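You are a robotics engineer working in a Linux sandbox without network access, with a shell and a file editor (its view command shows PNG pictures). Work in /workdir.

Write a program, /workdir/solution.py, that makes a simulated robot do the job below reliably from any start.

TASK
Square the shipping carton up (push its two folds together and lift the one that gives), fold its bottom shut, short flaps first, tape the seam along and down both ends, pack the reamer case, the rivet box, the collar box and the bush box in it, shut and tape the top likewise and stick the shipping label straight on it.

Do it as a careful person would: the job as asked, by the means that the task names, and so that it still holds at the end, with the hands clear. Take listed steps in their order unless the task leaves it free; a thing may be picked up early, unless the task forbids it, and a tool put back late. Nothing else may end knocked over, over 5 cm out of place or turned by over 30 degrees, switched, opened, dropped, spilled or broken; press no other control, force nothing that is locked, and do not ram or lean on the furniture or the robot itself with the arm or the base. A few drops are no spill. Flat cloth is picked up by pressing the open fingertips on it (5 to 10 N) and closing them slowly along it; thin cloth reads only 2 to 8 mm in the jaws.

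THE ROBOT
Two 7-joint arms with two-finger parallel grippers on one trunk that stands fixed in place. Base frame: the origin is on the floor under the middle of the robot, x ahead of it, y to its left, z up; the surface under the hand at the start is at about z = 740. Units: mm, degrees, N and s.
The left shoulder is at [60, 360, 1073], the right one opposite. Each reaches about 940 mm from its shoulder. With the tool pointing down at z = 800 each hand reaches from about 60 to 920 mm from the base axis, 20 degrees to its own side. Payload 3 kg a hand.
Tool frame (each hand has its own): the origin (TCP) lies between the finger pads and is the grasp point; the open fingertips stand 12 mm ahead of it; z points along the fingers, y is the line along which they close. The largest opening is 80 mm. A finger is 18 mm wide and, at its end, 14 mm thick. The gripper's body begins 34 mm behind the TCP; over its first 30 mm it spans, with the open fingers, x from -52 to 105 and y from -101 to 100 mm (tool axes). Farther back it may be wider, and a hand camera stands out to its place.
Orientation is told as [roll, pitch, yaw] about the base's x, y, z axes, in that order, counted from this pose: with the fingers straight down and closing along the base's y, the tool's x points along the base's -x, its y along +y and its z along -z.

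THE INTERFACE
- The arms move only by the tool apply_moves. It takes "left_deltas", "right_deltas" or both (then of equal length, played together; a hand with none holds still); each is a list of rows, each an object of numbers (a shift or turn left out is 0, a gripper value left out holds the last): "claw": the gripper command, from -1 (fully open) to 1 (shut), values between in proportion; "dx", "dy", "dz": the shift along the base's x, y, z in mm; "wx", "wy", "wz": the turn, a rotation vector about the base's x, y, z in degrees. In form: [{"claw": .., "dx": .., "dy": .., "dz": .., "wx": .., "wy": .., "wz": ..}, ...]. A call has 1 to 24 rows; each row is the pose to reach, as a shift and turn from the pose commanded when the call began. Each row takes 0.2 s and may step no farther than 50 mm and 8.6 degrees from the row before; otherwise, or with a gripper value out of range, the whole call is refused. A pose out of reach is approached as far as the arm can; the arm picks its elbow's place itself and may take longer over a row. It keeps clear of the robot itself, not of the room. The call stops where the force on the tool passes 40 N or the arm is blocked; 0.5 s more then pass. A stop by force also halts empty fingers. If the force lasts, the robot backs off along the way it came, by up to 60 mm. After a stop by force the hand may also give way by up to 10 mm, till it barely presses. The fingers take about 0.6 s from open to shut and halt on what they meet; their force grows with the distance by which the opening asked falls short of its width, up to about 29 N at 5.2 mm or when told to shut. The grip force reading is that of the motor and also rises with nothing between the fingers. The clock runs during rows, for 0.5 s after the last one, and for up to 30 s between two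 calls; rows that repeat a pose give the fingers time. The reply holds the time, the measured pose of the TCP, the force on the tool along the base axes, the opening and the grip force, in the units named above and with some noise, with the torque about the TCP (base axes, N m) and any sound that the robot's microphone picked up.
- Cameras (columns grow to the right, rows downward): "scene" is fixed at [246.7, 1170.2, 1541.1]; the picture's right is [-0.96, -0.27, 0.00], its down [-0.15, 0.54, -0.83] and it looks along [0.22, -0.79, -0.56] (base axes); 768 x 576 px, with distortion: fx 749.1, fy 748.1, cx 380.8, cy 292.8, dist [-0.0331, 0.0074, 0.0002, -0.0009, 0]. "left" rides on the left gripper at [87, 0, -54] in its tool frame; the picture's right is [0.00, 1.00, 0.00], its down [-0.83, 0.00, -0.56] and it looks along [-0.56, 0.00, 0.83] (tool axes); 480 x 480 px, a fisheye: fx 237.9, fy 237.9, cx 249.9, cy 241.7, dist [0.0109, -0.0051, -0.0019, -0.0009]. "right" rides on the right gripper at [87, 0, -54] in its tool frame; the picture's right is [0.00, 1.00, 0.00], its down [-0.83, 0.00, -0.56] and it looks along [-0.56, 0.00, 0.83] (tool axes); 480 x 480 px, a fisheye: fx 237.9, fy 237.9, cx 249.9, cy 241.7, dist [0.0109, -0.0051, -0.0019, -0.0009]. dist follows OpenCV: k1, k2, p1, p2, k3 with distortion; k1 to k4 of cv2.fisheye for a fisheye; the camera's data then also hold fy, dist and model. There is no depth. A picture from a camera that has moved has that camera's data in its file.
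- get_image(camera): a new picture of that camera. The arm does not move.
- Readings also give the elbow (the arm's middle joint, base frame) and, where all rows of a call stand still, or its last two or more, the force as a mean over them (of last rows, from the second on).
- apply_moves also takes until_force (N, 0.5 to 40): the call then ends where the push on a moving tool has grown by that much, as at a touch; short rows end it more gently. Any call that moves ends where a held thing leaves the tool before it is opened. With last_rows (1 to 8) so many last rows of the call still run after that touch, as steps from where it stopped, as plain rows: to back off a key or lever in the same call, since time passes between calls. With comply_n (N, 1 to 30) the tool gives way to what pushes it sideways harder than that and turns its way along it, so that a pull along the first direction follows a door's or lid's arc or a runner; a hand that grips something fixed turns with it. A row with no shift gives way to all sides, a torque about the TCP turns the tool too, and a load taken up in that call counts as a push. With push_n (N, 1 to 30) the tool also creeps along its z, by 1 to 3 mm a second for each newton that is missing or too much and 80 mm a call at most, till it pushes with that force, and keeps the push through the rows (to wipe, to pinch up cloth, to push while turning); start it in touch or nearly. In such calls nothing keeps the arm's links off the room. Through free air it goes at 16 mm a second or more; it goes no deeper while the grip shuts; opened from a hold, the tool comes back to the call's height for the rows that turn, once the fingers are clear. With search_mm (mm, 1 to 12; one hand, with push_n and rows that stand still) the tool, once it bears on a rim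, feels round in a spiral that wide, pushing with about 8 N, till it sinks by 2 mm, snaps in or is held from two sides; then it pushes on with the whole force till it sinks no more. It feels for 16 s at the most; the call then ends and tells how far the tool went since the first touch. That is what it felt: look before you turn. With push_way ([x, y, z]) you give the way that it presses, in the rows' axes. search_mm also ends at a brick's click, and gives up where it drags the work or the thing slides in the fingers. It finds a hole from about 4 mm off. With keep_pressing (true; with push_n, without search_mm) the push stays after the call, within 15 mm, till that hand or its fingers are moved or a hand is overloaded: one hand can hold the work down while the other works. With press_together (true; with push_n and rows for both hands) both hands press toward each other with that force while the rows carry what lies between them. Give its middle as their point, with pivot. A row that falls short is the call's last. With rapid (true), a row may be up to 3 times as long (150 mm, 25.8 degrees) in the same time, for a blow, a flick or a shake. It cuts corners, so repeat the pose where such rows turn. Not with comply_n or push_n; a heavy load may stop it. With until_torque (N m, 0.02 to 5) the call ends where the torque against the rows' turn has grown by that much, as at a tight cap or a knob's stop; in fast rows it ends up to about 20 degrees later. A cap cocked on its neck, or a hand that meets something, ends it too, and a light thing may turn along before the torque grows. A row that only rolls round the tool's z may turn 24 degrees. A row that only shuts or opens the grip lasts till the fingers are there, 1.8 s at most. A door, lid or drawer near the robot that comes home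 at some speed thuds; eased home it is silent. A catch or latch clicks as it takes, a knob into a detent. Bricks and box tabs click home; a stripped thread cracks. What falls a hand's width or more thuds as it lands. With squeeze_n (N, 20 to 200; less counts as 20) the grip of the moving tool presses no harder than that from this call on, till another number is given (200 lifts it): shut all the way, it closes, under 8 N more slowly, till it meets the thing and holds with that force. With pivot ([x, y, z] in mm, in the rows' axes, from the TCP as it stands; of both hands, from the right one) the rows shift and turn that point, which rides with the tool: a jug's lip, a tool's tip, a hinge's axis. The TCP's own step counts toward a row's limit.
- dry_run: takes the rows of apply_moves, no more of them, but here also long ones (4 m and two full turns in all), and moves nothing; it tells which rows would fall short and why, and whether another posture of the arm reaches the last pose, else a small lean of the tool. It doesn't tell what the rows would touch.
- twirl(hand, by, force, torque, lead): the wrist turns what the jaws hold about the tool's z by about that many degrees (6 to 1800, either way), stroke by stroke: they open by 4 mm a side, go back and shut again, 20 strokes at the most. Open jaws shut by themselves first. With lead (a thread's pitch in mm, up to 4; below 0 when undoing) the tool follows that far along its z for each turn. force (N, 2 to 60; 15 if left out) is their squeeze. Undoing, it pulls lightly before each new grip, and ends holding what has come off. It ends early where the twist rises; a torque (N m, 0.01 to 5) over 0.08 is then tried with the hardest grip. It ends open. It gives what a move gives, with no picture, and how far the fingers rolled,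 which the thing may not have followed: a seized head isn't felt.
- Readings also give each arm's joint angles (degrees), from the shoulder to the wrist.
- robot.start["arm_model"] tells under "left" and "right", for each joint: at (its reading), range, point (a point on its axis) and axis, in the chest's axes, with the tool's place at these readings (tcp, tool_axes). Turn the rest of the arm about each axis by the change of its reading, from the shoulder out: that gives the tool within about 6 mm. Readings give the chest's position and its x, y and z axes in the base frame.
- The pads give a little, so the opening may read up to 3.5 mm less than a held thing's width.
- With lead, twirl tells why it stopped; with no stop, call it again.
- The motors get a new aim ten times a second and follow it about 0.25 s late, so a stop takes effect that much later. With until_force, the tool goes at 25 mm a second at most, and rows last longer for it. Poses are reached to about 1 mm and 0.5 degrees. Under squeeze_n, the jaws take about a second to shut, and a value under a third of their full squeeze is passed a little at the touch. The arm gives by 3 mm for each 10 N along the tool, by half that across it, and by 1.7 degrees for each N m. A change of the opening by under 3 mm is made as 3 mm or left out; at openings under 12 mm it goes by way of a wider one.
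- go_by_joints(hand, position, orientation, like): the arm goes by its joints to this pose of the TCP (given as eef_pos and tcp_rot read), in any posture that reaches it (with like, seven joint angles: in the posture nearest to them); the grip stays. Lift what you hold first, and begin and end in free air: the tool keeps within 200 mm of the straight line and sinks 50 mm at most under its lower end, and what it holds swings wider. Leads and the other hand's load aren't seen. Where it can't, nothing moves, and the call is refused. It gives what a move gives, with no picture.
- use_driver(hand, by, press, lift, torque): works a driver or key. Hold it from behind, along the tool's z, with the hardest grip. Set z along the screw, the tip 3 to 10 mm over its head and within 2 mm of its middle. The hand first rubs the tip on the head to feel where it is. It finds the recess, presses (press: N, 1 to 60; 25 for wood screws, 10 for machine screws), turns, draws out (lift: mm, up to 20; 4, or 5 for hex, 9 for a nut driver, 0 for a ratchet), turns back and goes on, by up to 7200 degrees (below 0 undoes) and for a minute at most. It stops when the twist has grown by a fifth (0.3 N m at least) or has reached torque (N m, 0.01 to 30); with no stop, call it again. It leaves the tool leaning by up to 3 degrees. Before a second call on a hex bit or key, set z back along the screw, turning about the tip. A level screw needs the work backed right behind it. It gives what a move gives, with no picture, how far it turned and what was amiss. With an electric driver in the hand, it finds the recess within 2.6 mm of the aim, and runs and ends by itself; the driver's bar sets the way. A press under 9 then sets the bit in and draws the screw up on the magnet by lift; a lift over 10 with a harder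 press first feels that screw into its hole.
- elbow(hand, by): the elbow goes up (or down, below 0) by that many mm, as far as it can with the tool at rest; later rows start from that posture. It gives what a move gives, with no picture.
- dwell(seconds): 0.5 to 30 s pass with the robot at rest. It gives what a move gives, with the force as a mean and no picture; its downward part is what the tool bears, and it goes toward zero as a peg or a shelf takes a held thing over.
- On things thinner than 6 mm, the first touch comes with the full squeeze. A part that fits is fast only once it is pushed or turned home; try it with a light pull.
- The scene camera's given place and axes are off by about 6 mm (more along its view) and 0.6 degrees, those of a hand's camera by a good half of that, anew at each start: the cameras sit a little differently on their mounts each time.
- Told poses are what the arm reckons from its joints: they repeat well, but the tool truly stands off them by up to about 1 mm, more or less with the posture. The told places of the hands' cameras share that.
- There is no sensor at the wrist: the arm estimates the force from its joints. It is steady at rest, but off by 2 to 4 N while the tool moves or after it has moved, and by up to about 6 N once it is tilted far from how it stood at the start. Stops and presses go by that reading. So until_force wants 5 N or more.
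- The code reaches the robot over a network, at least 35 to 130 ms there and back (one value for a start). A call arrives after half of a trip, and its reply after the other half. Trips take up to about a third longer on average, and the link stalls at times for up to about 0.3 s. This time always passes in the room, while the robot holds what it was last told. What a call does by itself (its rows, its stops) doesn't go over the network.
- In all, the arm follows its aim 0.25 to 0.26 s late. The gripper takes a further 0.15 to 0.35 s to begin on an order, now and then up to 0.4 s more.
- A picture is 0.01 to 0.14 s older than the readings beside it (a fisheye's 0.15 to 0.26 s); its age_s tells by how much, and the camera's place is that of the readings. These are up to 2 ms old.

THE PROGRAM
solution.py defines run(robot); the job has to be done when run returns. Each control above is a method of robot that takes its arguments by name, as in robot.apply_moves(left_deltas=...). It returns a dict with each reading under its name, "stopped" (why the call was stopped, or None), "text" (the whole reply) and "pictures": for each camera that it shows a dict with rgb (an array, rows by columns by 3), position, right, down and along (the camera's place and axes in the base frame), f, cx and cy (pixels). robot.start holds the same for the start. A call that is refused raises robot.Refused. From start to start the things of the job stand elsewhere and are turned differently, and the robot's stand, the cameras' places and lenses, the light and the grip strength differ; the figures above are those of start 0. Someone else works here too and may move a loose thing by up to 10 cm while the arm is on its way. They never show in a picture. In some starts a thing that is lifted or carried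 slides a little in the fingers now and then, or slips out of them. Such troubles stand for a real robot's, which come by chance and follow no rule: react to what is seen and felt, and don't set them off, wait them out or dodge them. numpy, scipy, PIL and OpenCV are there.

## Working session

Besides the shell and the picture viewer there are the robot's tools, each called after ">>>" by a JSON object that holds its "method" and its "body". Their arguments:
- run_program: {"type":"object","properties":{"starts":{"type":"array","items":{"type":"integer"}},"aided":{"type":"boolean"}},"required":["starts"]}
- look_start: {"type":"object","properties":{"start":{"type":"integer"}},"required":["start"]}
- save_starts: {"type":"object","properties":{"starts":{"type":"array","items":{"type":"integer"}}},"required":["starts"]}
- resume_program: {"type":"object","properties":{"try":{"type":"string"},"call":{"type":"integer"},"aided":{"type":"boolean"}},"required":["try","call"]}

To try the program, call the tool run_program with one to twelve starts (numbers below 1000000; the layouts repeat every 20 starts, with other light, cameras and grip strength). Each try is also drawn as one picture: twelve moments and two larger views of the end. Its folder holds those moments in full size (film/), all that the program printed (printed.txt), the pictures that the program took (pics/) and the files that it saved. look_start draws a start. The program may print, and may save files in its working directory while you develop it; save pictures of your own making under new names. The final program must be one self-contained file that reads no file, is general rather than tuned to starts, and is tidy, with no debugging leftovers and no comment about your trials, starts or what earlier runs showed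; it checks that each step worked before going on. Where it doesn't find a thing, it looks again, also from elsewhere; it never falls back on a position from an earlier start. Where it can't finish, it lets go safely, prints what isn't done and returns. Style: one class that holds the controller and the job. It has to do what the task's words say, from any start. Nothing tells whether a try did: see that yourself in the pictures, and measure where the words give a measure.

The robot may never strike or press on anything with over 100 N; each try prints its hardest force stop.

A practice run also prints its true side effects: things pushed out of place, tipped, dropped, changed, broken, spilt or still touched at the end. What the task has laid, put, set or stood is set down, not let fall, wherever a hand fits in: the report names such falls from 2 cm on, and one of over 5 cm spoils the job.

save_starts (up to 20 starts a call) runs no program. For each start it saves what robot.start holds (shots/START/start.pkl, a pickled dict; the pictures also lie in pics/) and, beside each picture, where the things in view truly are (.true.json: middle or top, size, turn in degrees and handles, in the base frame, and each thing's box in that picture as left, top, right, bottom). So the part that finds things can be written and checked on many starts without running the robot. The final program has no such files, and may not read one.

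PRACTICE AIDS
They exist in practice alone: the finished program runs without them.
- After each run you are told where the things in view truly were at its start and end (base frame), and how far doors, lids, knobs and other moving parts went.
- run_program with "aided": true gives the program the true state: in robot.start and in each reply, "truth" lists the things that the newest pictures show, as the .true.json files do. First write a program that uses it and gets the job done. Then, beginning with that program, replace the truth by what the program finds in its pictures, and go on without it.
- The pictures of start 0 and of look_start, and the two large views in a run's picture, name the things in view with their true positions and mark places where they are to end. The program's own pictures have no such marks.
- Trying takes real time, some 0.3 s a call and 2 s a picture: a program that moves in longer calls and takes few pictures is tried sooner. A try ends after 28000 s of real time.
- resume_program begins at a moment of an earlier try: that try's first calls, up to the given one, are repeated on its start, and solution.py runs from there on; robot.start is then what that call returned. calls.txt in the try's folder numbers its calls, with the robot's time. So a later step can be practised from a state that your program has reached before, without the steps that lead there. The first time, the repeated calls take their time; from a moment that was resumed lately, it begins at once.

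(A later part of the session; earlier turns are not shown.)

```bash
cd /workdir; sed -n 1,420p src/p4_job.py
```

```text
    # ---------------------------------------------------------------- making room

    def footprint(self, name, pose=None):
        length, width, _ = self.sizes[name]
        pose = self.boxes[name] if pose is None else pose
        return rectangle(pose, -length / 2, length / 2, -width / 2, width / 2)

    def fixtures(self):
        """Outlines of what must stay where it is: gun, label feeder, and the leaflet with what it hides."""
        return [rectangle(self.gun, -62, 80, -14, 14), rectangle(self.gun, 77, 187, -30, 80),
                rectangle(self.gun, 187, 248, -46, 30), rectangle(self.label, -35, 86, -61, 61),
                place(self.leaflet, [(0, -215, 0), (300, -400, 0), (300, 400, 0), (0, 215, 0)])]

    def footprints(self, but):
        return [self.footprint(name) for name in self.boxes if name != but]

    def choose_spot(self):
        """Where the carton is worked on: clear of the fixtures, its near end within the gun's reach.

        Where the fixtures push it far to the left it stands at a slant, which spares the right wrist.
        """
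        for x in range(560, 400, -5):
            y = least = math.sqrt(248 ** 2 - (x - 365) ** 2) - 153
            while clearance(rim(rectangle(level(x, y, 0), -135, 135, -300, 110), 12), self.fixtures()[:4]) < 15:
                y += 5
            if clearance(rim(rectangle(level(x, y, 0), -135, 135, -260, 110)), self.fixtures()[4:]) > 25:
                break
        self.spot = np.array([max(x, self.near_edge + 130), y])
        self.slant = 9 * ramp(y - least, 30, 90) * ramp(-x, -550, -520)

    def home(self, height):
        return level(*self.spot, TABLE + height, self.slant)

    def slide_path(self, flat):
        """Poses of the flat carton on its way to the working spot, kept off the fixtures."""
        start, goal = flat @ shift(75, 0, 0), level(*self.spot, TABLE, -90) @ shift(75, 0, 0)

        def path(bulge):
            return [frame(math.sin(math.pi * share) ** 0.5 * bulge) @ blend(start, goal, share)
                    @ shift(-75, 0, 0) for share in np.linspace(0, 1, 13)]

        def merit(bulge):
            rims = [rim(rectangle(pose, -105, 255, -126, 126), 10) for pose in path(bulge)[1:]]
            return min(clearance(np.concatenate(rims), self.fixtures()), 20) - 0.05 * np.abs(bulge).sum()

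        return path(max((np.array([x, y, 0]) for x in range(-90, 1, 30) for y in (0, 30, 60)), key=merit))

    def swept(self):
        """Outlines of where the carton and the hands will be while it is slid, squared, turned and packed."""
        outlines = [rectangle(pose, *sides) for pose in (level(*self.spot, TABLE), self.home(0))
                    for sides in ((-160, 160, -270, 100), (-100, 100, 0, 140), (-45, 45, 0, 155))]
        if self.foot is None:
            outlines += [rectangle(pose, -105, 255, -126, 126) for pose in self.slide_path(self.carton)]
        return outlines

    def reach(self, hand, poses):
        """How far the least convenient of some poses lies within the reach of an arm."""
        return min(min(250 - abs(self.stretch(hand, pose) - 545), 125 - abs(self.heading(hand, pose) + 45 * SIDE[hand]))
                   for pose in poses)

    def room(self, poses, opening, target, carton=None):
        """Least room between a hand in some poses and all things but its target."""
        fingers = rim(rectangle(shift(0, 0, 12), -10, 10, -opening / 2 - 14, opening / 2 + 14), 3)
        body = rim(np.array(HAND_BODY, float), 3)
        points = np.concatenate([place(pose, [*fingers, *body, *(body - 60 * Z)]) for pose in poses])
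        solids = [(self.footprint(name), self.sizes[name][2]) for name in self.boxes if name != target]
        solids += list(zip(self.fixtures(), (45, 58, 58, 76)))[3 * (target == "tape gun"):]
        rooms = [clearance(points[points[:, 2] < TABLE + height + 4], [outline]) for outline, height in solids]
        x, y, z = place(np.linalg.inv(self.leaflet), points).T
        rooms.append(np.maximum(np.abs(y) - 217, 0.59 * z - 0.81 * x - 4).min())
        if self.foot or carton is not None:
            x, y, z = place(np.linalg.inv(self.carton if self.foot else carton), points).T
            flare = 58 * (self.flaps == SPREAD or not self.foot) * np.interp(z, (48, 95, 115, 125), (0, 1, 1, 0))
            rooms.append(np.max([np.abs(x) - 111, np.abs(y) - 80 - flare, z - 130], 0).min())
        return min(rooms)

    def in_the_way(self, name):
        return clearance(rim(self.footprint(name)), self.swept()) < 8 or self.best_grasp(name, True).room < 4

    def make_room(self):
        """Set the boxes aside that lie in the way or could not be taken for packing."""
        self.stand_by()
        views = self.look(*HANDS)
        for name in self.boxes:
            self.find_box(name, views, good=0.25)
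        for _ in range(12):
            blocking = [name for name in self.boxes if self.in_the_way(name)]
            if not blocking:
                return
            self.set_aside(min(blocking, key=lambda name: self.best_grasp(name, False).cost
                               - 0.2 * self.boxes[name][1, 3]))
        raise Trouble("the boxes could not be moved out of the way")

    def free_place(self, name):
        others, fixtures, swept, options = self.footprints(name), self.fixtures(), self.swept(), []
        for x, y, yaw in itertools.product(np.arange(self.near_edge + 50, 760, 15),
                                           np.arange(self.spot[1] + 130, self.left_edge - 30, 15), (0, 90)):
            pose = level(x, y, TABLE + self.sizes[name][2], yaw)
            edge = rim(self.footprint(name, pose), 4)
            room = min(clearance(edge, others) - 30, clearance(edge, fixtures) - 35,
                       edge[:, 0].min() - self.near_edge - 20, self.left_edge - edge[:, 1].max() - 20)
            if room > -20:
                cramped = max(0, 320 - math.hypot(x - 60, y - 360))
                remote = abs(y - self.left_edge) + abs(x - self.spot[0] - 50) / 4
                options.append((min(room, 8) - 0.3 * cramped - 0.01 * remote, pose))
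        for _, pose in sorted(options, key=lambda option: -option[0]):
            if clearance(rim(self.footprint(name, pose)), swept) > 15 and self.best_grasp(name, True, pose).room > 12:
                return pose
        raise Trouble(f"there is no free place for the {name}")

    # ---------------------------------------------------------------- handling the boxes, with the left hand

    def best_grasp(self, name, packing, box=None):
        """The best grasp on a box: shallow and at its set place for packing, else deep and anywhere.

        A grip names the size that the jaws span and how far toward the camera they take it.
        """
        box, size, depth = self.boxes[name] if box is None else box, self.sizes[name], 9 if packing else 18
        grips = [(1, offset) for offset in (0, -8, 8, -16, 16)] + [(0, 0)] * (size[0] <= 70)
        carton, options = self.home(53) if packing else None, []
        grips, pitches = ([PACKED[name][0]], [0]) if packing else (grips, (0, 18, 35))
        for (across, offset), way, pitch, lean in itertools.product(grips, (-1, 1), pitches, (0, -5, 5, -10, 10)):
            upright = box @ turn(Z, 90 * (1 - across)) @ tool((way * offset, 0, 12 - depth + abs(lean) / 4), -Z, way * X)
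            pose, upright = upright @ turn(X, lean) @ turn(Y, pitch), upright @ turn(Y, pitch)
            opening = min(80, size[across] + 16)
            room = min(self.room(descent(pose), opening, name, carton), self.reach("left", descent(pose)))
            cost = (30 * max(0, 8 - room) + abs(self.heading("left", pose) + 40) / 4
                    + max(0, 320 - self.stretch("left", shift(0, 0, 90) @ pose))
                    + 2 * abs(lean) + pitch + 3 * abs(offset) * (not packing) + 50 * (1 - across))
            options.append(SimpleNamespace(cost=cost, room=room, upright=upright, pose=pose, opening=opening,
                                           span=size[across], depth=depth))
        return min(options, key=lambda option: option.cost)

    def carry(self, goal, **options):
        """Lead the left hand low over the boxes where its way is clear, else above everything."""
        start = self.aim["left"]
        for height in (0, 830, 900, 960, 1040):
            corners = [start] + self.route("left", goal, max(height, goal[2, 3]))
            way = [blend(*pair, share) for pair in zip(corners[1:3], corners[2:4]) for share in np.linspace(0.1, 1, 10)]
            short = np.linalg.norm(goal[:2, 3] - start[:2, 3]) < 20 and apart(start, goal)[1] < 15
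            if short or height and self.room(way + raised(way, -35), 80, self.load.get("left", [""])[0]) > 12:
                break
        self.travel(left=goal, height=max(height, goal[2, 3]), **options)

    def hover(self, name, packing):
        """Follow a box until it is seen where it was expected. Returns the grasp, if there is room for one."""
        self.travel(right=frame((420, -540, 1100), DOWN))
        moved = True
        for _ in range(6):
            before, grasp = self.boxes[name], self.best_grasp(name, packing)
            if grasp.room < 0 or not moved:
                return grasp if grasp.room >= 0 else None
            self.carry(shift(0, 0, 90) @ grasp.pose, opening=grasp.opening, hold=1)
            views = self.look("left")
            self.find_box(name, views)
            self.check_neighbours(name, views)
            moved = apart(before, self.boxes[name])[0] > 15
        raise Trouble(f"the {name} does not stay in one place")

    def pick(self, name, grasp):
        """Grasp a box and lift it. Returns the tool's pose in the frame of the box's top."""
        clear = grasp.depth + 8 + max(0, 36 - self.sizes[name][2])
        self.carry(shift(0, 0, clear) @ grasp.pose, opening=grasp.opening, mm=25)
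        require(not self.move(left=grasp.pose, mm=5, hold=1, until_force=10), f"the fingers missed the {name}")
        require(abs(self.grip("left", 0, 3) - grasp.span) < 5, f"the fingers did not close on the {name}")
        box, held = self.boxes[name], np.linalg.inv(self.boxes[name]) @ grasp.upright
        self.load["left"] = name, lambda: self.set_down(name, held, box)
        self.move(left=shift(0, 0, 45) @ grasp.upright, mm=15)
        require(self.opening("left") > grasp.span - 5, f"the {name} slipped out")
        return held

    def release(self, hand, extra):
        self.grip(hand, min(80, self.opening(hand) + extra))
        del self.load[hand]

    def set_down(self, name, held, box):
        pose = max((box @ turn(Z, half) @ held for half in (0, 180)),
                   key=lambda pose: min(8, self.room(descent(pose), self.opening("left") + 14, name),
                                        self.reach("left", descent(pose)))
                   - abs(self.heading("left", pose) + 40) / 120)
        self.carry(shift(0, 0, 16) @ pose)
        self.move(left=shift(0, 0, -1) @ pose, mm=4, hold=1, until_force=8)
        self.release("left", 14)
        self.move(left=shift(0, 0, 90) @ pose, hold=1)
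        self.boxes[name] = box

    def drag(self, name):
        """Press on a box that there is no room to grasp, and draw it into the open."""
        box, options = self.boxes[name], []
        for angle, distance in itertools.product(range(0, 360, 20), (50, 90, 130)):
            way = rot(Z, angle) @ X
            poses = [leaning(way, 32, box[:3, 3] + (10 + step) * way) for step in np.linspace(0, distance, 5)]
            goal = frame(distance * way) @ box
            edge = np.concatenate([rim(self.footprint(name, blend(box, goal, share))) for share in (0.3, 0.65, 1)])
            room = min(self.room(poses + raised(poses, 15) + descent(poses[-1]), 20, name),
                       clearance(edge, self.footprints(name) + self.fixtures()),
                       edge[:, 0].min() - self.near_edge, self.left_edge - edge[:, 1].max(),
                       self.reach("left", poses + descent(poses[-1])))
            options.append((min(room, 10), room, poses, goal, distance))
        options = sorted(options, key=lambda option: -option[0])[:16]
        _, room, poses, goal, _ = max(options, key=lambda option: 3 * option[0] - option[4] / 20
                                      + min(self.best_grasp(name, False, option[3]).room, 25))
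        require(room > -6, f"there is no room to get at the {name}")
        self.carry(shift(0, 0, 150) @ poses[-1], opening=80, hold=1)
        self.find_box(name, self.look("left"), good=0.25)
        if apart(box, self.boxes[name])[0] < 12:
            self.move(left=raised([poses[-1], poses[0]], 15), opening=20, mm=25)
            require(self.move(left=shift(0, 0, -12) @ poses[0], mm=2, until_force=7), f"the fingers missed the {name}")
            self.move(left=self.aim["left"], hold=3, push_n=9, push_way=[0, 0, -1])
            self.move(left=frame(goal[:3, 3] - box[:3, 3]) @ self.aim["left"], mm=10, push_n=9, push_way=[0, 0, -1])
            self.aim["left"] = self.pose("left")
            self.move(left=raised(poses[-1:], 20) + raised(poses[-1:], 150), opening=20, hold=1)
            self.boxes[name] = goal

    def set_aside(self, name):
        """Carry a box to a free place, or at least get it a step nearer to that."""
        grasp = self.hover(name, False)
        if grasp is None:
            self.drag(name)
        else:
            goal = self.free_place(name)
            self.set_down(name, self.pick(name, grasp), goal)
            self.find_box(name, self.look("left"))

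    # ---------------------------------------------------------------- squaring and turning

    def slide_flat(self):
        """Press the fingertips of both hands on the flat carton and slide it to the working spot."""
        def hands(pose, height):
            return [pose @ between @ tool(125 * outward + height * Z, -Z, outward) for outward in (-X, X)]

        for _ in range(8):
            before, between = self.carton, shift(75, 0, 0) @ turn(Z, wrap(-90 - yaw_of(self.carton)) / -2)
            self.travel(*hands(before, 160), height=900, opening=60, hold=1)
            self.find_flat(self.look(*HANDS), around(place(before, (75, 0, 0)), 120))
            path = self.slide_path(self.carton)
            far, angle = apart(path[0], path[-1])
            if far < 10 and angle < 3:
                return
            if apart(before, self.carton)[0] > 20:
                if any(self.in_the_way(name) for name in self.boxes):
                    self.make_room()
                continue
            self.both([hands(self.carton, 45)])
            self.both([hands(self.carton, 24)], mm=5)
            self.both([hands(self.carton, 24)], hold=5, push_n=9)
            self.both([hands(pose, 24) for pose in path], mm=15, deg=5, hold=1, push_n=9)
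            self.both([hands(path[-1], 80)], hold=1)
            self.aim = {hand: self.pose(hand) for hand in HANDS}
            self.carton = path[-1]
        raise Trouble("the flat carton could not be slid to the working spot")

    @staticmethod
    def on_folds(flat, angle, lift, pinch, lean_left=0.0, lean_right=0.0):
        """Both hands on the folds of a carton opened by angle, its front wall lifted by lift."""
        corner = np.array([105, 0, 3 * max(cos(lift), cos(angle - lift))])
        first = corner + 210 * np.array([-cos(lift), 0, sin(lift)])
        second = corner + 150 * np.array([cos(angle - lift), 0, sin(angle - lift)])
        inward = pinch * (second - first) / np.linalg.norm(second - first)
        card_left = 3 * max(sin(lift + lean_left), sin(angle - lift - lean_left))
        card_right = 3 * max(sin(angle - lift + lean_right), sin(lift - lean_right))
        left = frame(first + inward, rot(Y, -lean_left)) @ tool((-9 - card_left, 0, 11), -Z, -X)
        right = frame(second - inward, rot(Y, lean_right)) @ tool(
            (9 + card_right, 0, 11 - 5 * min(1, angle / 30) * (angle > lift)), -Z, X)
        left[2, 3] = max(left[2, 3], 1.5 + 12 * cos(lean_left) + 9 * sin(lean_left))
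        return flat @ left, flat @ right

    def square(self, overbend=134):
        """Push the folds together, lift the one that gives, and bend past square so that it stays."""
        self.make_room()
        self.slide_flat()
        flat = self.carton

        def beside(off, height):
            return (flat @ tool((-105 - off, 0, height), -Z, -X), flat @ tool((255 + off, 0, height), -Z, X))

        def opened(angle, lift=None):
            if lift is None:
                lift = np.interp(angle, (22, 40, 60, 90, 110, 130, 150), (22, 28, 30, 39, 48, 62, 74))
            return self.on_folds(flat, angle, lift, 1.5, min(42, max(0, angle - lift - 47)), max(0, lift - 47))

        self.stand_by(yaw=90, opening=60)
        self.both([beside(22, 150), beside(22, 30)])
        self.both([beside(22, 14)], mm=8)
        self.both([beside(9, 14)], mm=4)
        self.both([self.on_folds(flat, 0, 0, 11)], mm=2, hold=2)
        self.both([self.on_folds(flat, a, a, pinch) for a, pinch in ((3, 11), (7, 11), (14, 6), (22, 3))], mm=3)
        self.both([self.on_folds(flat, a, lift, 3) for a, lift in ((30, 26), (40, 28), (50, 29))], mm=8)
        self.both([opened(angle) for angle in np.linspace(60, overbend, 10)], mm=12, hold=1)
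        self.call("dwell", seconds=20)
        self.both([opened(angle) for angle in np.linspace(overbend, 104, 6)]
                  + [opened(*pair) for pair in np.linspace((104, 45), (88, 4), 5)], mm=15, hold=1)
        outward = flat[:3, 0]
        self.move(right=frame(55 * outward - 5 * Z) @ self.aim["right"], mm=8)
        self.move(left=frame(-25 * outward) @ self.aim["left"], mm=6, hold=1)
        self.carton, self.foot = flat @ shift(12, 0, 78) @ turn(X, 90), 126
        require(abs(self.find_carton(OPEN).shear) < 11, "the carton did not stay square")

    def tip_over(self, start, half_width, across, grasp, goal, turning=90):
        """Pinch two walls, turn the carton about the line between the hands and set it down at goal.

        start has x from the left hand to the right one and z up; its -y side comes up.
        across holds the carton's reach from that line toward +y and toward -z.
        """
        up = rot(X, 0.39 * turning) @ Z

        def hands(pose, off):
            pair = []
            for outward in (-X, X):
                z, x = -(outward + up) * sin(45), (outward - up) * sin(45)
                pair.append(pose @ tool(outward * (half_width + off) + (0, *grasp) - 12 * z + 9 * x, z, x))
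            return pair

        path = []
        for share in np.linspace(0, 1, 16):
            angle = share * turning
            height = TABLE + across[0] * sin(angle) + across[1] * cos(angle) + 10
            where = start[:2, 3] + (goal - start[:2, 3]) * share
            yaw = self.slant - 90 + wrap(yaw_of(start) + 90 - self.slant) * (1 - share)
            path.append(level(*where, height, yaw) @ turn(X, -angle))
        self.stand_by(yaw=90, opening=52)
        self.both([raised(hands(start, 45), 60), hands(start, 30)])
        self.both([hands(start, 10)], mm=10, hold=2)
        free = self.force("right") - self.force("left")
        for off in (-4, -6, -8):
            self.both([hands(start, off)], mm=2.5, hold=2)
            pinch = (self.force("right") - self.force("left") - free) @ start[:3, 0] / 2
            if pinch > 7:
                break
        require(pinch > 4, "the hands found no hold on the carton")
        self.both([hands(pose, off) for pose in path], mm=15, hold=1)
        landed = shift(0, 0, -9.5) @ path[-1]
        self.both([hands(landed, off)], mm=4, hold=1)
        self.both([hands(landed, 30)], mm=8)
        self.both([raised(hands(landed, 60), 50)])

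    def put_right(self):
        """Lift the standing carton back to the working spot if it has come off it."""
        home = self.home(self.foot)
        far, angle = apart(self.carton, home)
        if far > 25 or angle > 8:
            self.tip_over(self.carton @ turn(Z, -90), 78, (108, self.foot), (0, 25), self.spot, 0)
            self.carton = home
            self.find_carton(self.flaps)

    def stand_up(self):
        """Stand the tube on its top flaps."""
        self.tip_over(self.carton @ turn(X, -90), 108, (126, 78), (0, 25), self.spot)
        self.carton = self.home(self.foot) @ turn(Z, -90)
        self.find_carton(OPEN)

    def swing_round(self):
        """Turn the carton by a flap until its seam will point at the robot."""
        grasp, goal = tool((0, 76.5, 113), -Z, X), self.home(self.foot) @ turn(Z, 180)
        self.stand_by(yaw=90, opening=40)
        self.move(right=[self.carton @ shift(0, 0, 60) @ grasp, self.carton @ grasp])
        require(self.grip("right", 0, 4) < 6, "the fingers missed the flap")
        self.move(right=[blend(self.carton, goal, share) @ shift(0, 0, 1) @ grasp
                         for share in np.linspace(0, 1, 13)], mm=20, hold=1)
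        self.grip("right", 30)
        self.move(right=goal @ shift(0, 0, 60) @ grasp)
        self.carton = goal @ turn(Z, 180)
        self.find_carton(OPEN)

    def lay_down(self):
        """First quarter turn, about the long walls' middles: the taped end goes toward the leaflet."""
        self.tip_over(self.carton @ turn(Z, -90), 78, (108, 126), (0, 15), self.spot + (20, 0))
        self.carton = shift(20, 0, 0) @ self.home(108) @ turn(Y, 90)
        self.find_carton(CLOSED)

    def set_upright(self):
        """Second quarter turn: the taped end goes down."""
        self.tip_over(self.carton @ turn(Y, -90) @ turn(Z, -90), 78, (54, 108), (-25, 0), self.spot)
        self.carton, self.foot = self.home(53), 53
        self.find_carton(OPEN)

    # ---------------------------------------------------------------- folding

    def on_long_flap(self, outward, angle, reach, lean, off=0.0, inside=False):
        """Fingers on a long flap that is folded in by angle, reach from its hinge, off short of it."""
        hinge = 75 * outward + 51 * Z
        along, face = Z * cos(angle) - outward * sin(angle), outward * cos(angle) + Z * sin(angle)
        x, z = outward * cos(lean) - Z * sin(lean), -outward * sin(lean) - Z * cos(lean)
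        if inside and angle + lean > 0:
            tip = hinge + 75 * along - off * x + (75 - reach) * z
        elif inside:
            tip = hinge + reach * along - off * face
        elif angle + lean < 90:
            tip = hinge + reach * along + (3 + off) * face + 18 * x
        else:
            tip = hinge + (reach - 18) * along + (3 + off) * face
        return self.carton @ leaning(outward, lean, tip)

    def spread(self):
        """Bend both long flaps out, which makes room for the hands."""
        def hands(angle, off=0.0):
            return [self.on_long_flap(outward, angle, 55, 35, off, True) for outward in (Y, -Y)]

        self.put_right()
        self.stand_by(yaw=90, opening=60)
        self.both([raised(hands(0, -60), 70), raised(hands(0, 8), 35), hands(0, 8)])
        self.both([hands(angle) for angle in np.linspace(0, -90, 10)], hold=14)
        self.both([hands(angle) for angle in (-70, -50, -30)]
                  + [raised(hands(-30, -20), 50), raised(hands(-30, -80), 80)])
        require(self.find_carton(SPREAD).long_flaps.max() < -25, "the long flaps did not stay bent out")

    def fold_short_flaps(self):
        """Each hand takes one flap, so that their pushes cancel."""
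        def hands(angle, off=0.0, height=0.0):
            reach = np.interp(angle, (0, 30, 55, 80), (60, 56, 40, 33))
            pair = []
            for end, outward in ((-X, Y), (X, -Y)):
                along, face = Z * cos(angle) - end * sin(angle), end * cos(angle) + Z * sin(angle)
                tip = (159 if angle <= 90 else 145) * end + (47 + height) * Z + reach * along + (3 + off) * face
                pair.append(self.carton @ leaning(outward, 30, tip))
            return pair

        self.both([hands(0, 20, 75), hands(0, 12)], opening=80)
        self.both([hands(angle) for angle in (0, 8, 16, 24, 32, 42, 52, 62, 72, 81, 90, 100, 110)], mm=8, hold=10)
        self.both([hands(90), hands(70), hands(50), hands(50, 0, 70)])
```

```bash
cd /workdir; sed -n 421,813p src/p4_job.py
```

```text
    def fold_long_flaps(self):
        """The right hand keeps the short flaps down until the left long flap covers them."""
        def holder(height, y=-40):
            return self.carton @ leaning(-Y, 10, (0, y, height))

        def on(outward, angle, off=0.0):
            return self.on_long_flap(outward, angle, 62, 55, off)

        def approach(outward):
            return [shift(0, 0, 50) @ on(outward, -55, 45), on(outward, -55, 45), on(outward, -55, 8)]

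        self.move(left=[shift(0, 130, 0) @ self.aim["left"], approach(Y)[0]])
        self.move(left=approach(Y)[1:], right=[holder(150), holder(105)])
        self.move(right=holder(42), mm=10, hold=1)
        self.move(left=[on(Y, angle) for angle in np.linspace(-50, 70, 13)], hold=1)
        self.move(right=[holder(95), holder(130, -130)] + approach(-Y))
        self.move(left=[on(Y, angle) for angle in (78, 86, 95)], hold=1)
        self.move(right=[on(-Y, angle) for angle in np.linspace(-50, 95, 15)], hold=1)
        self.call("dwell", seconds=4)
        self.both([(on(Y, angle), on(-Y, angle)) for angle in (80, 65, 50, 35)] + [(on(Y, 35, 60), on(-Y, 35, 60))])

    def fold(self):
        self.stand_by(yaw=90)
        self.fold_short_flaps()
        self.fold_long_flaps()
        seen = self.find_carton(FOLDED)
        require(seen.long_flaps.min() > 25 and seen.short_flaps.min() > 50, "the flaps did not stay folded")

    # ---------------------------------------------------------------- taping

    def gun_pose(self, hold, x, y, z, lean):
        """Tool pose that puts the roller at x, y, z of the carton, the handle leaning toward the robot."""
        along = np.array([sin(lean), 0, -cos(lean)])
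        return self.carton @ frame((x, y, z), np.stack([along, np.cross(-Y, along), -Y], 1)) @ hold

    def gun_grasp(self, x, way, height=0.0):
        return level(*self.gun[:2, 3], self.gun[2, 3] + height, yaw_of(self.gun)) @ tool((x, 0, 0), -Z, way * X)

    def gun_room(self, poses):
        return min(self.room(poses, 50, "tape gun"), self.reach("right", poses), 10)

    def hover_gun(self):
        """Bring the right hand over the gun and follow it until it is seen where it was expected."""
        for _ in range(5):
            before = self.gun
            above = max((self.gun_grasp(x, way, height) for height in (190, 270) for x, way in ((88, -1), (40, 1))),
                        key=lambda pose: self.gun_room([pose]))
            self.travel(right=above, height=1040, opening=56, hold=1)
            views = self.look("right")
            self.find_gun(views, around(before[:, 3], 120))
            label, fit = locate_label(views, around(self.label[:, 3], 120))
            self.label = label if fit > 0.35 else self.label
            if apart(before, self.gun)[0] < 25:
                return
        raise Trouble("the tape gun does not stay in one place")

    @staticmethod
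    def gun_swing(gun, x, way, top):
        """Tool poses that raise the handle, held at x, by top degrees while the roller stays on the table."""
        return [level(*gun[:3, 3], yaw_of(gun))
                @ shift(236 - (236 - x) * cos(angle), 0, (247 - x) * sin(angle) + 29 * (cos(angle) - 1))
                @ turn(Y, -angle / 3 if top > 60 else angle / 2) @ tool((0, 0, 0), -Z, way * X)
                for angle in range(0, top + 1, 10)]

    def open_place(self, x, way, top):
        """A place with room all round, where the gun can be laid down and taken by any part of its handle."""
        taken = self.fixtures()[3:] + self.footprints(None) + [rectangle(self.carton, -108, 108, -78, 78)]

        def merit(gun):
            edge = rim(rectangle(gun, -100, 250, -85, 85))
            poses = [self.gun_swing(gun, *grip)[index] for grip in ((x, way, top), (-42, -1, 90)) for index in (0, -1)]
            return min(clearance(edge, taken), self.reach("right", poses) - 30,
                       *(edge[:, :2].min(0) - (self.near_edge, self.gun_home[1, 3] - 150)))

        return max((level(*spot, TABLE + 29, yaw) for spot in itertools.product(range(350, 701, 50), range(-500, -149, 50))
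                    for yaw in range(-180, 180, 30)), key=merit)

    def grasp_gun(self, pose, put_down):
        self.travel(right=shift(0, 0, 60) @ pose, height=950, opening=50)
        require(not self.move(right=pose, mm=5, hold=1, until_force=10), "the fingers missed the tape gun")
        require(abs(self.grip("right", 0, 4) - 22) < 3, "the fingers did not close on the tape gun")
        self.load["right"] = "tape gun", put_down

    def release_gun(self, pose, gun):
        self.move(right=shift(0, 0, -1) @ pose, mm=4, hold=1, until_force=12)
        self.release("right", 34)
        self.move(right=shift(0, 0, 150) @ pose)
        self.gun = gun

    def shift_gun(self, x, way, top):
        """Carry a fallen gun to its place, or into the open if it cannot be held there as for taping.

        Held far from the roll it pivots in the fingers; hung upright, it can be laid on its other side.
        """
        side = way if top < 90 else -way
        goal = self.gun_home if (x, way) == (GUN_GRIP, -1) else self.open_place(x, side, top)
        up, down = self.gun_swing(self.gun, x, way, top), self.gun_swing(goal, x, side, top)
        height = 100 if self.gun[1, 3] < self.carton[1, 3] - 150 else self.foot + 135

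        def put_down():
            above = shift(0, 0, height) @ down[-1]
            if top:
                self.move(right=frame(above[:3, 3], self.aim["right"][:3, :3]))
            self.travel(right=above, height=0, mm=40, deg=8)
            self.move(right=down[:0:-1] if top else raised(down, 15), mm=25)
            self.release_gun(down[0], goal)

        self.grasp_gun(up[0], put_down)
        self.move(right=up + raised(up[-1:], 30) + raised(up[-1:], height), mm=25)
        put_down()

    def stow_gun(self):
        """See that the gun lies in its place. If it has fallen, fetch it; if it is upside down, hang it over."""
        for _ in range(6):
            self.hover_gun()
            far, angle = apart(self.gun, self.gun_home)
            if far < 30 and angle < 15:
                self.gun_home = None
                return
            grips = ((-42, 90), (25, 30)) if self.gun[2, 2] < 0 else ((GUN_GRIP, 0), (25, 30), (-42, 40))
            x, way, top = max(((x, way, top) for x, top in grips for way in (-1, 1)),
                              key=lambda grip: self.gun_room(descent(self.gun_grasp(*grip[:2]))))
            require(self.gun_room(descent(self.gun_grasp(x, way))) > -8, "there is no room to grasp the tape gun")
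            self.shift_gun(x, way, top)
        raise Trouble("the tape gun could not be put back")

    def beside_carton(self, height, hold=GUN_HOLD):
        """Tool pose that holds the gun upright beside the carton, its roller at a height over the table."""
        return self.gun_pose(hold, 0, -160, 11 + height - self.foot, 10)

    def gun_way(self, gun, x):
        """Tool poses that swing the gun, held at x, from lying to beside the carton, low over all below."""
        held = tool((x, 0, 0), -Z, -X)
        lying, upright = gun @ held, self.beside_carton(0) @ shift(GUN_GRIP - x, 0, 0)
        shape = np.concatenate([rim(np.array([(*corner, z) for corner in GUN_OUTLINE]), 4) for z in (-29, 29)])
        way = [shift(0, 0, 14) @ lying]
        for share in np.linspace(0, 1, 18):
            pose = frame(blend(lying, upright, share ** 2)[:3, 3], blend(lying, upright, share)[:3, :3])
            points = place(pose @ np.linalg.inv(held), shape)
            off_feeder = (np.abs(place(np.linalg.inv(self.label), points)[:, :2] - (15, 0)) - (72, 61)).max(1)
            floor = TABLE + 14 + 78 * ramp(-off_feeder, -30, -10)
            way.append(shift(0, 0, (floor - points[:, 2]).max()) @ pose)
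        return way

    def gun_grip(self):
        return held_at(*self.look("right"), self.pose("right"))

    def return_gun(self):
        """Swing the gun back into its place, or into the open if it has slid in the fingers."""
        x, _ = self.gun_grip()
        goal = self.gun_home if x == GUN_GRIP else self.open_place(x, -1, 0)
        way = self.gun_way(goal, x)
        at_carton = self.aim["right"][1, 3] > way[-1][1, 3] + 40
        self.travel(right=way[-1], height=at_carton * (way[-1][2, 3] + self.foot + 110))
        self.move(right=way[::-1], mm=45, deg=8.4)
        self.release_gun(shift(0, 0, -14) @ way[0], goal)

    def gun_droop(self, lying):
        """How the gun has pivoted in the fingers, given how far its handle was from the camera as it lay."""
        x, distance = self.gun_grip()
        require(x == GUN_GRIP, "the tape gun has slid in the fingers")
        return turn(Y, math.degrees((distance - lying) / CAMERA[0, 3]))

    def feel_roller(self, hold):
        """Touch the table with the roller, which tells how much farther than reckoned it stands out."""
        self.move(right=self.beside_carton(9, hold), hold=2)
        free = self.force("right")[2]
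        require(self.move(right=self.beside_carton(-12, hold), mm=1, until_force=6), "the tape gun has slipped")
        self.call("dwell", seconds=0.5)
        return self.pose("right")[2, 3] - self.beside_carton(0, hold)[2, 3] + 0.05 * (self.force("right")[2] - free)

    def run_tape(self, lying):
        """Up the far wall, along the seam, down the near wall, and tilt the gun to cut."""
        droop = self.gun_droop(lying)
        hold = shift(-self.feel_roller(GUN_HOLD @ droop), 0, 0) @ GUN_HOLD

        def gun(x, z, lean, y=0.0):
            return self.gun_pose(hold @ droop, x, y, z, lean)

        def on_both_flaps(height):
            return self.carton @ leaning(-X, 10, (-72, 0, height))

        def on_left_flap(height, y=55):
            return self.carton @ leaning(Y, 50, (0, y, height))

        self.move(left=[on_both_flaps(170), on_both_flaps(110)], opening=60)
        self.move(left=on_both_flaps(58), mm=10)
        self.move(left=on_both_flaps(47), mm=2, hold=1)
        self.move(right=[gun(30, 40 - self.foot, 10, -160), gun(136, 6, 6, -130), gun(132, 6, 6)], hold=1)
        droop = self.gun_droop(lying)
        self.move(right=gun(103, 6, 6), mm=4, hold=2)
        self.move(right=gun(103, 46, 6), mm=4)
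        self.move(right=[gun(106, 54, 6), gun(108, 60, 6), gun(106, 61.5, 8)], mm=3)
        self.move(right=gun(62, 61, 10), mm=7)
        self.move(left=[on_both_flaps(90), on_left_flap(110, 70), on_left_flap(70)])
        self.move(left=on_left_flap(45), opening=80, mm=5, hold=1)
        self.move(right=[gun(0, 58.5, 25), gun(-60, 56.5, 38), gun(-104, 56, 42)], mm=10)
        self.move(right=[gun(-112, 66, 48), gun(-118, 64, 58), gun(-122, 58, 70), gun(-122, 44, 80)], mm=5, deg=6)
        self.move(right=gun(-113, 44, 80), mm=2, hold=2)
        self.move(right=gun(-113, 0, 80), mm=4, hold=1)
        self.move(right=[gun(-119, 0, 70), gun(-118, 0, 55)], deg=6)
        self.sounds = ""
        for lean in (46, 39, 32):
            if "snap" not in self.sounds:
                self.move(right=gun(-117, 0, lean), deg=4, hold=1)
        self.move(right=[gun(-150, 0, 40), gun(-150, 110, 25)], mm=25)
        self.raise_elbow("right")
        self.move(left=[on_left_flap(90), on_left_flap(170, 160)],
                  right=[gun(-100, 120, 15, -40), gun(-20, 105, 10, -160)])
        self.raise_elbow("right")

    def is_taped(self):
        seen = self.find_carton(CLOSED)
        return seen.long_flaps.min() > 62 and taped_share(seen.views, self.carton) > 0.6

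    def tape(self):
        if self.gun_home is not None:
            if self.is_taped():
                return
            self.stand_by(yaw=50)
            self.stow_gun()
            self.find_carton(FOLDED)
        self.put_right()
        self.stand_by(yaw=50)
        self.hover_gun()
        self.gun_home = self.gun
        self.grasp_gun(self.gun_grasp(GUN_GRIP, -1), self.return_gun)
        _, lying = self.gun_grip()
        self.move(right=self.gun_way(self.gun, GUN_GRIP), mm=45, deg=8.4)
        self.run_tape(lying)
        self.return_gun()
        require(self.is_taped(), "the tape does not run along the seam and down both ends")

    # ---------------------------------------------------------------- packing

    def pack(self, name):
        """Lower a box into the carton, the hand's body between the short flaps or over the long ones."""
        _, point, camera, pitch = PACKED[name]
        over = self.carton @ tool((*point[:2], 165), -Z, camera) @ turn(Y, pitch)
        self.travel(right=frame((420, -540, 1100), DOWN))
        if name in self.tumbled:
            self.travel(left=over, opening=80, hold=1)
            if seen_inside(*self.look("left"), self.carton, name) > 200:
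                del self.boxes[name]
                return
            self.find_box(name, self.look_over(*OUTLOOKS[1]), self.table())
        for _ in range(5):
            grasp = self.hover(name, True)
            if grasp:
                break
            self.set_aside(name)
        require(grasp, f"there is no room to grasp the {name}")
        self.pick(name, grasp)
        pose = shift(0, 0, point[2] - 165 + self.sizes[name][2] - BOXES[name][2]) @ over
        self.travel(left=over, height=over[2, 3])
        self.move(left=shift(0, 0, -55) @ over, mm=20)
        self.move(left=pose, mm=5, hold=1, until_force=12)
        require(self.aim["left"][2, 3] < pose[2, 3] + 12, f"the {name} does not go into the carton")
        self.release("left", 8)
        self.tumbled.add(name)
        self.move(left=over, mm=20, hold=1)
        pose, _, _, fit = locate_carton(self.look("left"), self.carton, -self.foot, SPREAD, 15)
        if fit < 0.3 or apart(pose, self.carton)[0] > 3 or len(self.boxes) == 1:
            self.find_carton(SPREAD)
        del self.boxes[name]

    # ---------------------------------------------------------------- labelling

    @staticmethod
    def at_edge(origin, pitch, x, z):
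        """Tool that points along x of a frame and down by pitch, one finger over the other."""
        along = np.array([cos(pitch), 0, -sin(pitch)])
        return origin @ tool(np.array([x, 0, z]) - 12 * along, along, -Y)

    def take_label(self):
        """Pinch the end of the label that stands out from the feeder and peel it off."""
        def at(x, z):
            return self.at_edge(self.label, 57, x, z)

        for _ in range(5):
            before = self.label
            self.travel(right=self.label @ tool((-30, 0, 140), -Z, -X), opening=40, hold=1)
            self.find_label(self.look("right"), around(before[:, 3], 120))
            if apart(before, self.label)[0] < 25:
                break
        self.go_by_joints("right", at(-55, 130), ELBOW_OUT)
        self.move(right=at(-55, 3), mm=20)
        self.move(right=at(-31, 3), mm=4, until_force=10)
        self.move(right=at(-32, 18), mm=3, hold=1)
        self.grip("right", 0, 4)
        self.move(right=[at(-30, 35), at(-15, 75), at(-10, 130)], mm=6, hold=1)
        _, still_there = locate_label(self.look("right"), around(self.label[:, 3], 20))
        require(still_there < 0.3, "the label stayed on its feeder")

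    def label_place(self):
        return self.carton @ shift(0, 36.5, 52)

    def lay_label(self):
        """Let the label's free end stick first, then draw it out straight and lay it down."""
        def at(pitch, x, z):
            return self.at_edge(self.label_place(), pitch, x - 4, z)

        self.travel(right=at(35, -20, 110), height=980, hold=2)
        self.move(right=[at(35, -17, 70), at(38, -27, 50), at(45, -35, 28), at(50, -36, 19)], mm=4, hold=2)
        self.grip("right", 8, 3)
        self.move(right=at(50, -60, 32), mm=3)
        self.move(right=at(50, -110, 100), mm=15)

    def press_label(self):
        def at(x, z):
            return self.label_place() @ tool((x, 0, 12 + z), -Z, -X)

        self.travel(right=at(38, 60), height=930, opening=20)
        for x in (38, 0, -40):
            self.move(right=at(x, 15))
            self.move(right=at(x, -8), mm=3, until_force=7)
            self.move(right=at(x, 15))
        self.move(right=at(0, 130), opening=80, hold=1)
        seen, fit = locate_label(self.look("right"), around(self.carton[:, 3], 80), 106, 0)
        require(fit > 0.35 and abs(wrap(yaw_of(seen) - yaw_of(self.carton), 180)) < 6,
                "the label does not lie straight on the carton")

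    def stick_label(self):
        self.stand_by(yaw=50)
        self.take_label()
        self.lay_label()
        self.press_label()

    # ---------------------------------------------------------------- the job

    def lower(self, hand):
        """Lower what a hand holds until it touches down, wherever that is."""
        self.one(hand, shift(0, 0, TABLE + 15 - self.aim[hand][2, 3]) @ self.aim[hand], mm=5, until_force=8)

    def let_go(self):
        """After a mishap: put down what is still held, open the hands and draw them clear."""
        self.call("dwell", seconds=0.5)
        for hand, (name, put_down) in list(self.load.items()):
            for way_down in (put_down, put_down, functools.partial(self.lower, hand)):
                with contextlib.suppress(Trouble, self.robot.Refused):
                    if hand in self.load and self.opening(hand) > 10:
                        self.raise_elbow(hand)
                        self.one(hand, shift(0, 0, max(0, 1000 - self.aim[hand][2, 3])) @ self.aim[hand], mm=20)
                        way_down()
            if self.load.pop(hand, None):
                self.tumbled.add(name)
        for hand in HANDS:
            with contextlib.suppress(Trouble, self.robot.Refused):
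                self.grip(hand, min(80, self.opening(hand) + 20))
                self.one(hand, self.aim[hand] @ shift(0, 0, -50 * (self.aim[hand][2, 3] < 1020)), mm=15)
        for hand in HANDS:
            with contextlib.suppress(Trouble, self.robot.Refused):
                self.travel(**{hand: self.aside(hand, 50)}, height=1040)
            with contextlib.suppress(Trouble, self.robot.Refused):
                if self.aim[hand][2, 3] > 850:
                    self.go_by_joints(hand, self.aside(hand, 50), ELBOW_UP)

    def attempt(self, step, tries=6):
        """Run a step; after a mishap let go, see how the carton stands and try again."""
        before = self.carton, self.foot, self.flaps
        for count in range(1, tries + 1):
            try:
                if count > 1:
                    self.carton, self.foot, self.flaps = before
                    if self.foot:
                        self.find_carton(self.flaps)
                return step()
            except (Trouble, self.robot.Refused) as trouble:
                print(f"Trouble: {trouble}")
                self.let_go()
                if count == tries:
                    raise

    def work(self, first=0):
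        plan = [
            ("square the carton up", [self.survey, self.square]),
            ("fold the bottom shut", [self.stand_up, self.swing_round, self.spread, self.fold]),
            ("tape the bottom", [self.tape, self.stow_gun]),
            ("turn the carton over", [self.lay_down, self.set_upright, self.spread]),
            *((f"pack the {name}", [functools.partial(self.pack, name)]) for name in PACKED),
            ("shut the top", [self.fold]),
            ("tape the top", [self.tape, self.stow_gun]),
            ("stick the label on", [self.stick_label, self.stand_by]),
        ]
        for index, (_, steps) in list(enumerate(plan))[first:]:
            try:
                for step in steps:
                    self.attempt(step)
            except (Trouble, self.robot.Refused):
                print("Not done: " + "; ".join(task for task, _ in plan[index:]))
                return
        print("The carton is packed, taped and labelled.")
```

```bash
cd /workdir; cat src/p3_vision.py; cat src/aid.py; cat src/final.py src/t.py src/mk
```

```text
    # ---------------------------------------------------------------- looking

    def look(self, *hands):
        views = []
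        for hand in hands:
            view = make_view(self.call("get_image", camera=hand)["pictures"][hand], self.opening(hand))
            if hand not in self.wood:
                self.wood[hand] = wood_colour(view)
            view.hand, view.pose = hand, view.told @ self.mount[hand]
            view.colours -= self.wood[hand]
            view.kinds = classify(view.colours)
            views.append(view)
        return views

    def look_over(self, x, y, z, tilt, yaw, opening=80):
        """Views of both hands from poses that mirror each other."""
        self.travel(*(eye((x, y * SIDE[hand], z), tilt, yaw * SIDE[hand]) for hand in HANDS),
                    height=980 if self.foot is None else 1040, opening=opening, hold=1)
        return self.look(*HANDS)

    def seek(self, name, locate, good, views, window, wide=None):
        """What locate finds in the views; unless it fits well, search the table from other places too."""
        best = locate(views, window)
        for outlook in OUTLOOKS:
            if best[1] < good:
                other = locate(self.look_over(*outlook), self.table() if wide is None else wide)
                best = max(best, other, key=lambda found: found[1])
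        require(best[1] > 0.7 * good, f"the {name} cannot be found")
        return best[0]

    def table(self):
        return np.array([self.near_edge, self.leaflet[0, 3] + 130, -650, self.left_edge])

    def survey(self):
        """Look the table over from three sides, true up the cameras and find everything."""
        views = self.look_over(470, 230, 1200, 15, 0, 0)
        views += self.look_over(520, 170, 1050, 25, 40) + self.look_over(520, 310, 1050, 25, -100)
        self.mount = true_mounts(views)
        for view in views:
            view.pose = view.told @ self.mount[view.hand]
        self.leaflet = self.seek("leaflet", locate_leaflet, 0.3, views, (600, 900, -150, 200), (500, 1000, -400, 400))
        self.near_edge, self.left_edge = table_edges(views, self.leaflet)
        self.find_flat(views, (self.near_edge + 100, 750, -300, 350), 0.35)
        self.find_gun(views, (self.near_edge + 20, 650, -620, -150), 0.35)
        self.find_label(views, (520, 900, -560, -120), 0.26)
        for name in BOXES:
            self.find_box(name, views, self.table() + (0, -100, 350, 0), 0.28)
        self.choose_spot()

    def find_flat(self, views, window, good=0.4):
        self.carton = self.seek("flat carton", locate_flat, good, views, window)

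    def find_label(self, views, window, good=0.3):
        self.label = self.seek("label", locate_label, good, views, window)

    def find_gun(self, views, window, good=0.4):
        self.gun = self.seek("tape gun", locate_gun, good, views, window)

    def sight_box(self, name, views, window):
        """Pose and size of a box, which lies flat unless it has tumbled on to a side or an end, and the fit."""
        taken = self.footprints(name) + self.fixtures()
        taken += [rectangle(self.carton, -108, 108, -78, 78)] if self.foot else []
        options = []
        for order in ((0, 1, 2), (0, 2, 1), (1, 2, 0))[:3 if name in self.tumbled else 1]:
            size = tuple(BOXES[name][axis] for axis in order)
            pose, fit = locate_box(views, name, window, size, taken)
            options.append((fit + 0.1 * (not options), (pose, size), fit))
        return max(options, key=lambda option: option[0])[1:]

    def find_box(self, name, views, window=None, good=0.35):
        window = around(self.boxes[name][:, 3], 120) if window is None else window
        self.boxes[name], self.sizes[name] = self.seek(name, functools.partial(self.sight_box, name), good, views, window)

    def check_neighbours(self, name, views):
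        """Note where the boxes near one are now, as far as the views show them well."""
        for other, box in self.boxes.items():
            if other != name and apart(box, self.boxes[name])[0] < 220:
                found, fit = self.sight_box(other, views, around(box[:, 3], 110))
                if fit > 0.5:
                    self.boxes[other], self.sizes[other] = found

    def find_carton(self, flaps):
        """Look at the squared carton from two corners, and from the sides if it is not as expected.

        Returns the views, with the flap angles and the shear that they show.
        """
        hands, views = [hand for hand in HANDS if hand not in self.load], []
        for x, y, tilt, yaw in ((195, 195, 52, -135), (0, 280, 45, -90)):
            self.travel(**{hand: eye(self.carton[:3, 3] + (x * SIDE[hand], y * SIDE[hand], 225), tilt,
                                     yaw + 180 * (hand == "right")) for hand in hands}, height=1030, hold=1)
            views += self.look(*hands)
            pose, angles, shear, fit = locate_carton(views, self.carton, -self.foot, flaps)
            if len(views) > 1 and fit > 0.3 and np.abs(angles - flaps).max() < 25:
                break
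        require(fit > 0.26, "the carton cannot be found")
        self.carton, self.flaps = pose, flaps
        return SimpleNamespace(views=views, long_flaps=angles[:2], short_flaps=angles[2:], shear=shear)

import time
np.set_printoptions(precision=1,suppress=True,linewidth=200)
class Dev(Packer):
    TRUTH=True
    def __init__(s,robot):
        s.f=open('log.txt','a'); s.n=0; s.T={}; s.note(robot.start); super().__init__(robot)
    def log(s,*a): print(*a,file=s.f,flush=True)
    def note(s,o):
        if o.get('truth'): s.fresh={t['name'].replace('shipping carton ',''):t for t in o['truth']}; s.T.update(s.fresh)
    def call(s,name,**kw):
        import sys
        o=super().call(name,**kw); s.n+=1; s.note(o); s.last=o
        f=sys._getframe(1)
        while f.f_code.co_name in('call','play','move','one','both','grip','travel','look','pic','release','carry'): f=f.f_back
        if 'left_eef_pos' in o and name!='get_image':
            hs=[h for h in HANDS if h+'_deltas' in kw or kw.get('hand')==h] or HANDS
            s.log(f"#{s.n} t={o['time_s']} {f.f_code.co_name}",*[f"{h[0].upper()} {np.round(o[h+'_eef_pos']).astype(int)} {np.round(o[h+'_tcp_rot']).astype(int)} F{np.round(o[h+'_ft_force']).astype(int)} M{o[h+'_torque']} o{o[h+'_opening']:.0f}{'g%.0f'%o[h+'_grip_force'] if o[h+'_grip_force']>5 else ''} Q{np.round(o[h+'_joint angles']).astype(int)}" for h in hs],o['stopped'] or '',
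              *[f'{k}: {v}' for k,v in o.items() if not any(k.startswith(p) for p in('left_','right_','chest','time_s','stopped','text','truth','pictures','right joints','left joints'))])
        return o
    def pic(s,c='scene'):
        o=s.call('get_image',camera=c); out=[]
        for t in o.get('truth') or []:
            n=t['name']
            if n=='shipping carton': out.insert(0,f"carton {t['centre']} yaw {t['yaw']} tilt {t['tilt']}")
            elif n=='shipping label' and t['centre'][2]!=815: out.insert(0,f"LABEL {t['centre']} yaw {t['yaw']} tilt {t['tilt']} z {t['foot_top_z']}")
            elif 'now' in t: out.append(''.join(w[0] for w in n.split()[2:]).replace('bbf','Bb').replace('btf','Bt').replace('bw','Bw')+f"={t['now']:.1f}")
        s.log(f'#{s.n} PIC',c,' '.join(sorted(out))); return o
    def tf(s,n,dz=0,dyaw=0,key='centre'):
        t=s.T[n]; p=t[key] if key=='centre' else t[key][0]
        return level(p[0],p[1],p[2]+dz,t['yaw']+dyaw)
    def restore(s):
        import pickle,base64; s.slant=0; s.__dict__.update(pickle.loads(base64.b64decode(STATE)))
    def save(s):
        import pickle
        pickle.dump({k:v for k,v in s.__dict__.items() if k in('mount','wood','boxes','sizes','gun','gun_home','label','carton','flaps','spot','slant','near_edge','left_edge','leaflet','tumbled','foot')},open(f'state_{s.n:04}.pkl','wb'))
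    def look(s,*hands):
        import pickle,sys
        V=[]
        for h in hands:
            v,=super().look(h); V.append(v); tag=getattr(s,'tag',None) or sys._getframe(1).f_code.co_name
            pickle.dump(dict(hand=h,tag=tag,picture=s.last['pictures'][h],truth=s.last.get('truth'),opening=s.opening(h),tool=s.pose(h),mount=s.mount[h],wood=s.wood[h],carton=s.carton,boxes=dict(s.boxes),gun=s.gun,label=s.label,n=s.n),open(f'v_{s.n:03}_{tag}_{h}.pkl','wb'))
        return V
    def snap(s,tag,*hands):
        s.tag=tag; s.look(*hands); s.tag=None
    def err(s,F,n,key='centre',d=0,per=360):
        r=f"{n} {F[:3,3]} {yaw_of(F):.1f} fit {s.fits}"
        if n in getattr(s,'fresh',{}):
            t=s.fresh[n]; p=t[key] if key=='centre' else t[key][0]; r+=f" err {F[:2,3]-p[:2]} {wrap(yaw_of(F)-t.get('yaw',0)-d,per):.1f} tilt {t.get('tilt')}"
        s.log('    SEEN',r)
    def seek(s,name,locate,*a):
        s.fits=[]
        def l(*b):
            r=locate(*b); s.fits.append(round(float(r[1]),2)); return r
        try: return super().seek(name,l,*a)
        except Trouble: s.log('    NOT FOUND',name,s.fits); raise
    def find_box(s,name,*a,**k): super().find_box(name,*a,**k); s.err(s.boxes[name],name,per=180)
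    def check_neighbours(s,name,v):
        b=dict(s.boxes); super().check_neighbours(name,v)
        for n in b:
            if b[n] is not s.boxes[n]: s.fits=f'nb moved {apart(b[n],s.boxes[n])[0]:.0f}'; s.err(s.boxes[n],n,per=180)
    def find_gun(s,*a): super().find_gun(*a); s.err(s.gun,'red tape gun','handles')
    def find_label(s,*a): super().find_label(*a); s.err(s.label,'shipping label',d=90)
    def find_flat(s,*a): super().find_flat(*a); s.err(s.carton,'shipping carton')
    def survey(s):
        super().survey(); s.log('    SURVEY spot',s.spot,'slant',round(s.slant),'edges',s.near_edge,s.left_edge,'leaflet',s.leaflet[:2,3])
    def find_carton(s,flaps):
        before=s.carton; s.fresh={}; s.T={k:v for k,v in s.T.items() if 'wall' not in k and 'flap' not in k and k!='shipping carton'}
        try: r=super().find_carton(flaps)
        finally: s.log('    CARTON',*[f"{p[:2,3]} yaw {math.degrees(math.atan2(-p[0,1],p[1,1])):.1f} moved {apart(p,before)[0]:.0f} flaps {fl.astype(int)} shear {sh:.0f} fit {fit:.2f};" for p,fl,sh,fit in LAST],s.truth_carton(LAST[-1][0]) if LAST else ''); LAST.clear()
        if flaps==CLOSED: s.log('    TAPE',taped_share(r.views,s.carton))
        return r
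    def truth_carton(s,p):
        T=s.T; r=''
        for a,b in (('shipping carton','back wall'),('left wall','right wall')):
            if a in T and b in T: r=f"err {p[:2,3]-(np.array(T[a]['centre'][:2])+T[b]['centre'][:2])/2}"; break
        return r+' '+' '.join(sorted(''.join(w[0] for w in n.split()).replace('bbf','Bb').replace('btf','Bt').replace('bw','Bw')+f"={t['now']:.0f}" for n,t in T.items() if 'now' in t and ('flap' in n or n=='left wall')))
    def gun_droop(s,l):
        r=super().gun_droop(l); t=s.T.get('red tape gun'); tr=None
        if t:
            inv=np.linalg.inv(s.pose('right')); h=place(inv,t['handles'][0]); c=place(inv,t['centre']); tr=np.degrees(np.arctan2(c[2]-h[2],h[0]-c[0])).round(1)
        s.log('    DROOP %.1f'%-gap(np.eye(4),r)[1][1],'true',tr); return r
    WATCH=False
    def move(s,left=None,right=None,**k):
        import sys; r=super().move(left,right,**k)
        if s.WATCH and left is not None and sys._getframe(1).f_code.co_name=='run_tape':
            s.call('get_image',camera='scene'); T=s.fresh; s.log('    WATCH',*[f"{n} {T[n]['centre'][:2]}" for n in T if n in('shipping carton','left wall','right wall','back wall')],T.get('shipping carton',{}).get('yaw'))
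        return r
    def let_go(s):
        import sys; s.log('MISHAP',sys.exc_info()[1]); s.save(); s.pic('scene'); s.snap('mishap',*HANDS); super().let_go()
    def attempt(s,step,*a):
        s.log('STEP',getattr(step,'__name__',None) or step.args,f'#{s.n}'); s.save(); return super().attempt(step,*a)
LAST=[]
_locate_carton=locate_carton
def locate_carton(*a):
    r=_locate_carton(*a); LAST.append(r); return r
def dev(job):
    def run(robot):
        s=Dev(robot)
        try: job(s)
        except Trouble as e:
            s.log('TROUBLE',e,s.now['text'][:0]); s.pic('scene'); s.pic('left'); s.pic('right')
        except Exception:
            import traceback; s.log(traceback.format_exc())
    return run


def run(robot):
    Packer(robot).work()
@dev
def run(s):
    s.WATCH=True; s.work(); s.pic('scene')
#!/bin/bash
cd /workdir/src; cat p[1-4]*.py aid.py ${1:-t.py} > ../solution.py; python3 -m py_compile ../solution.py
```

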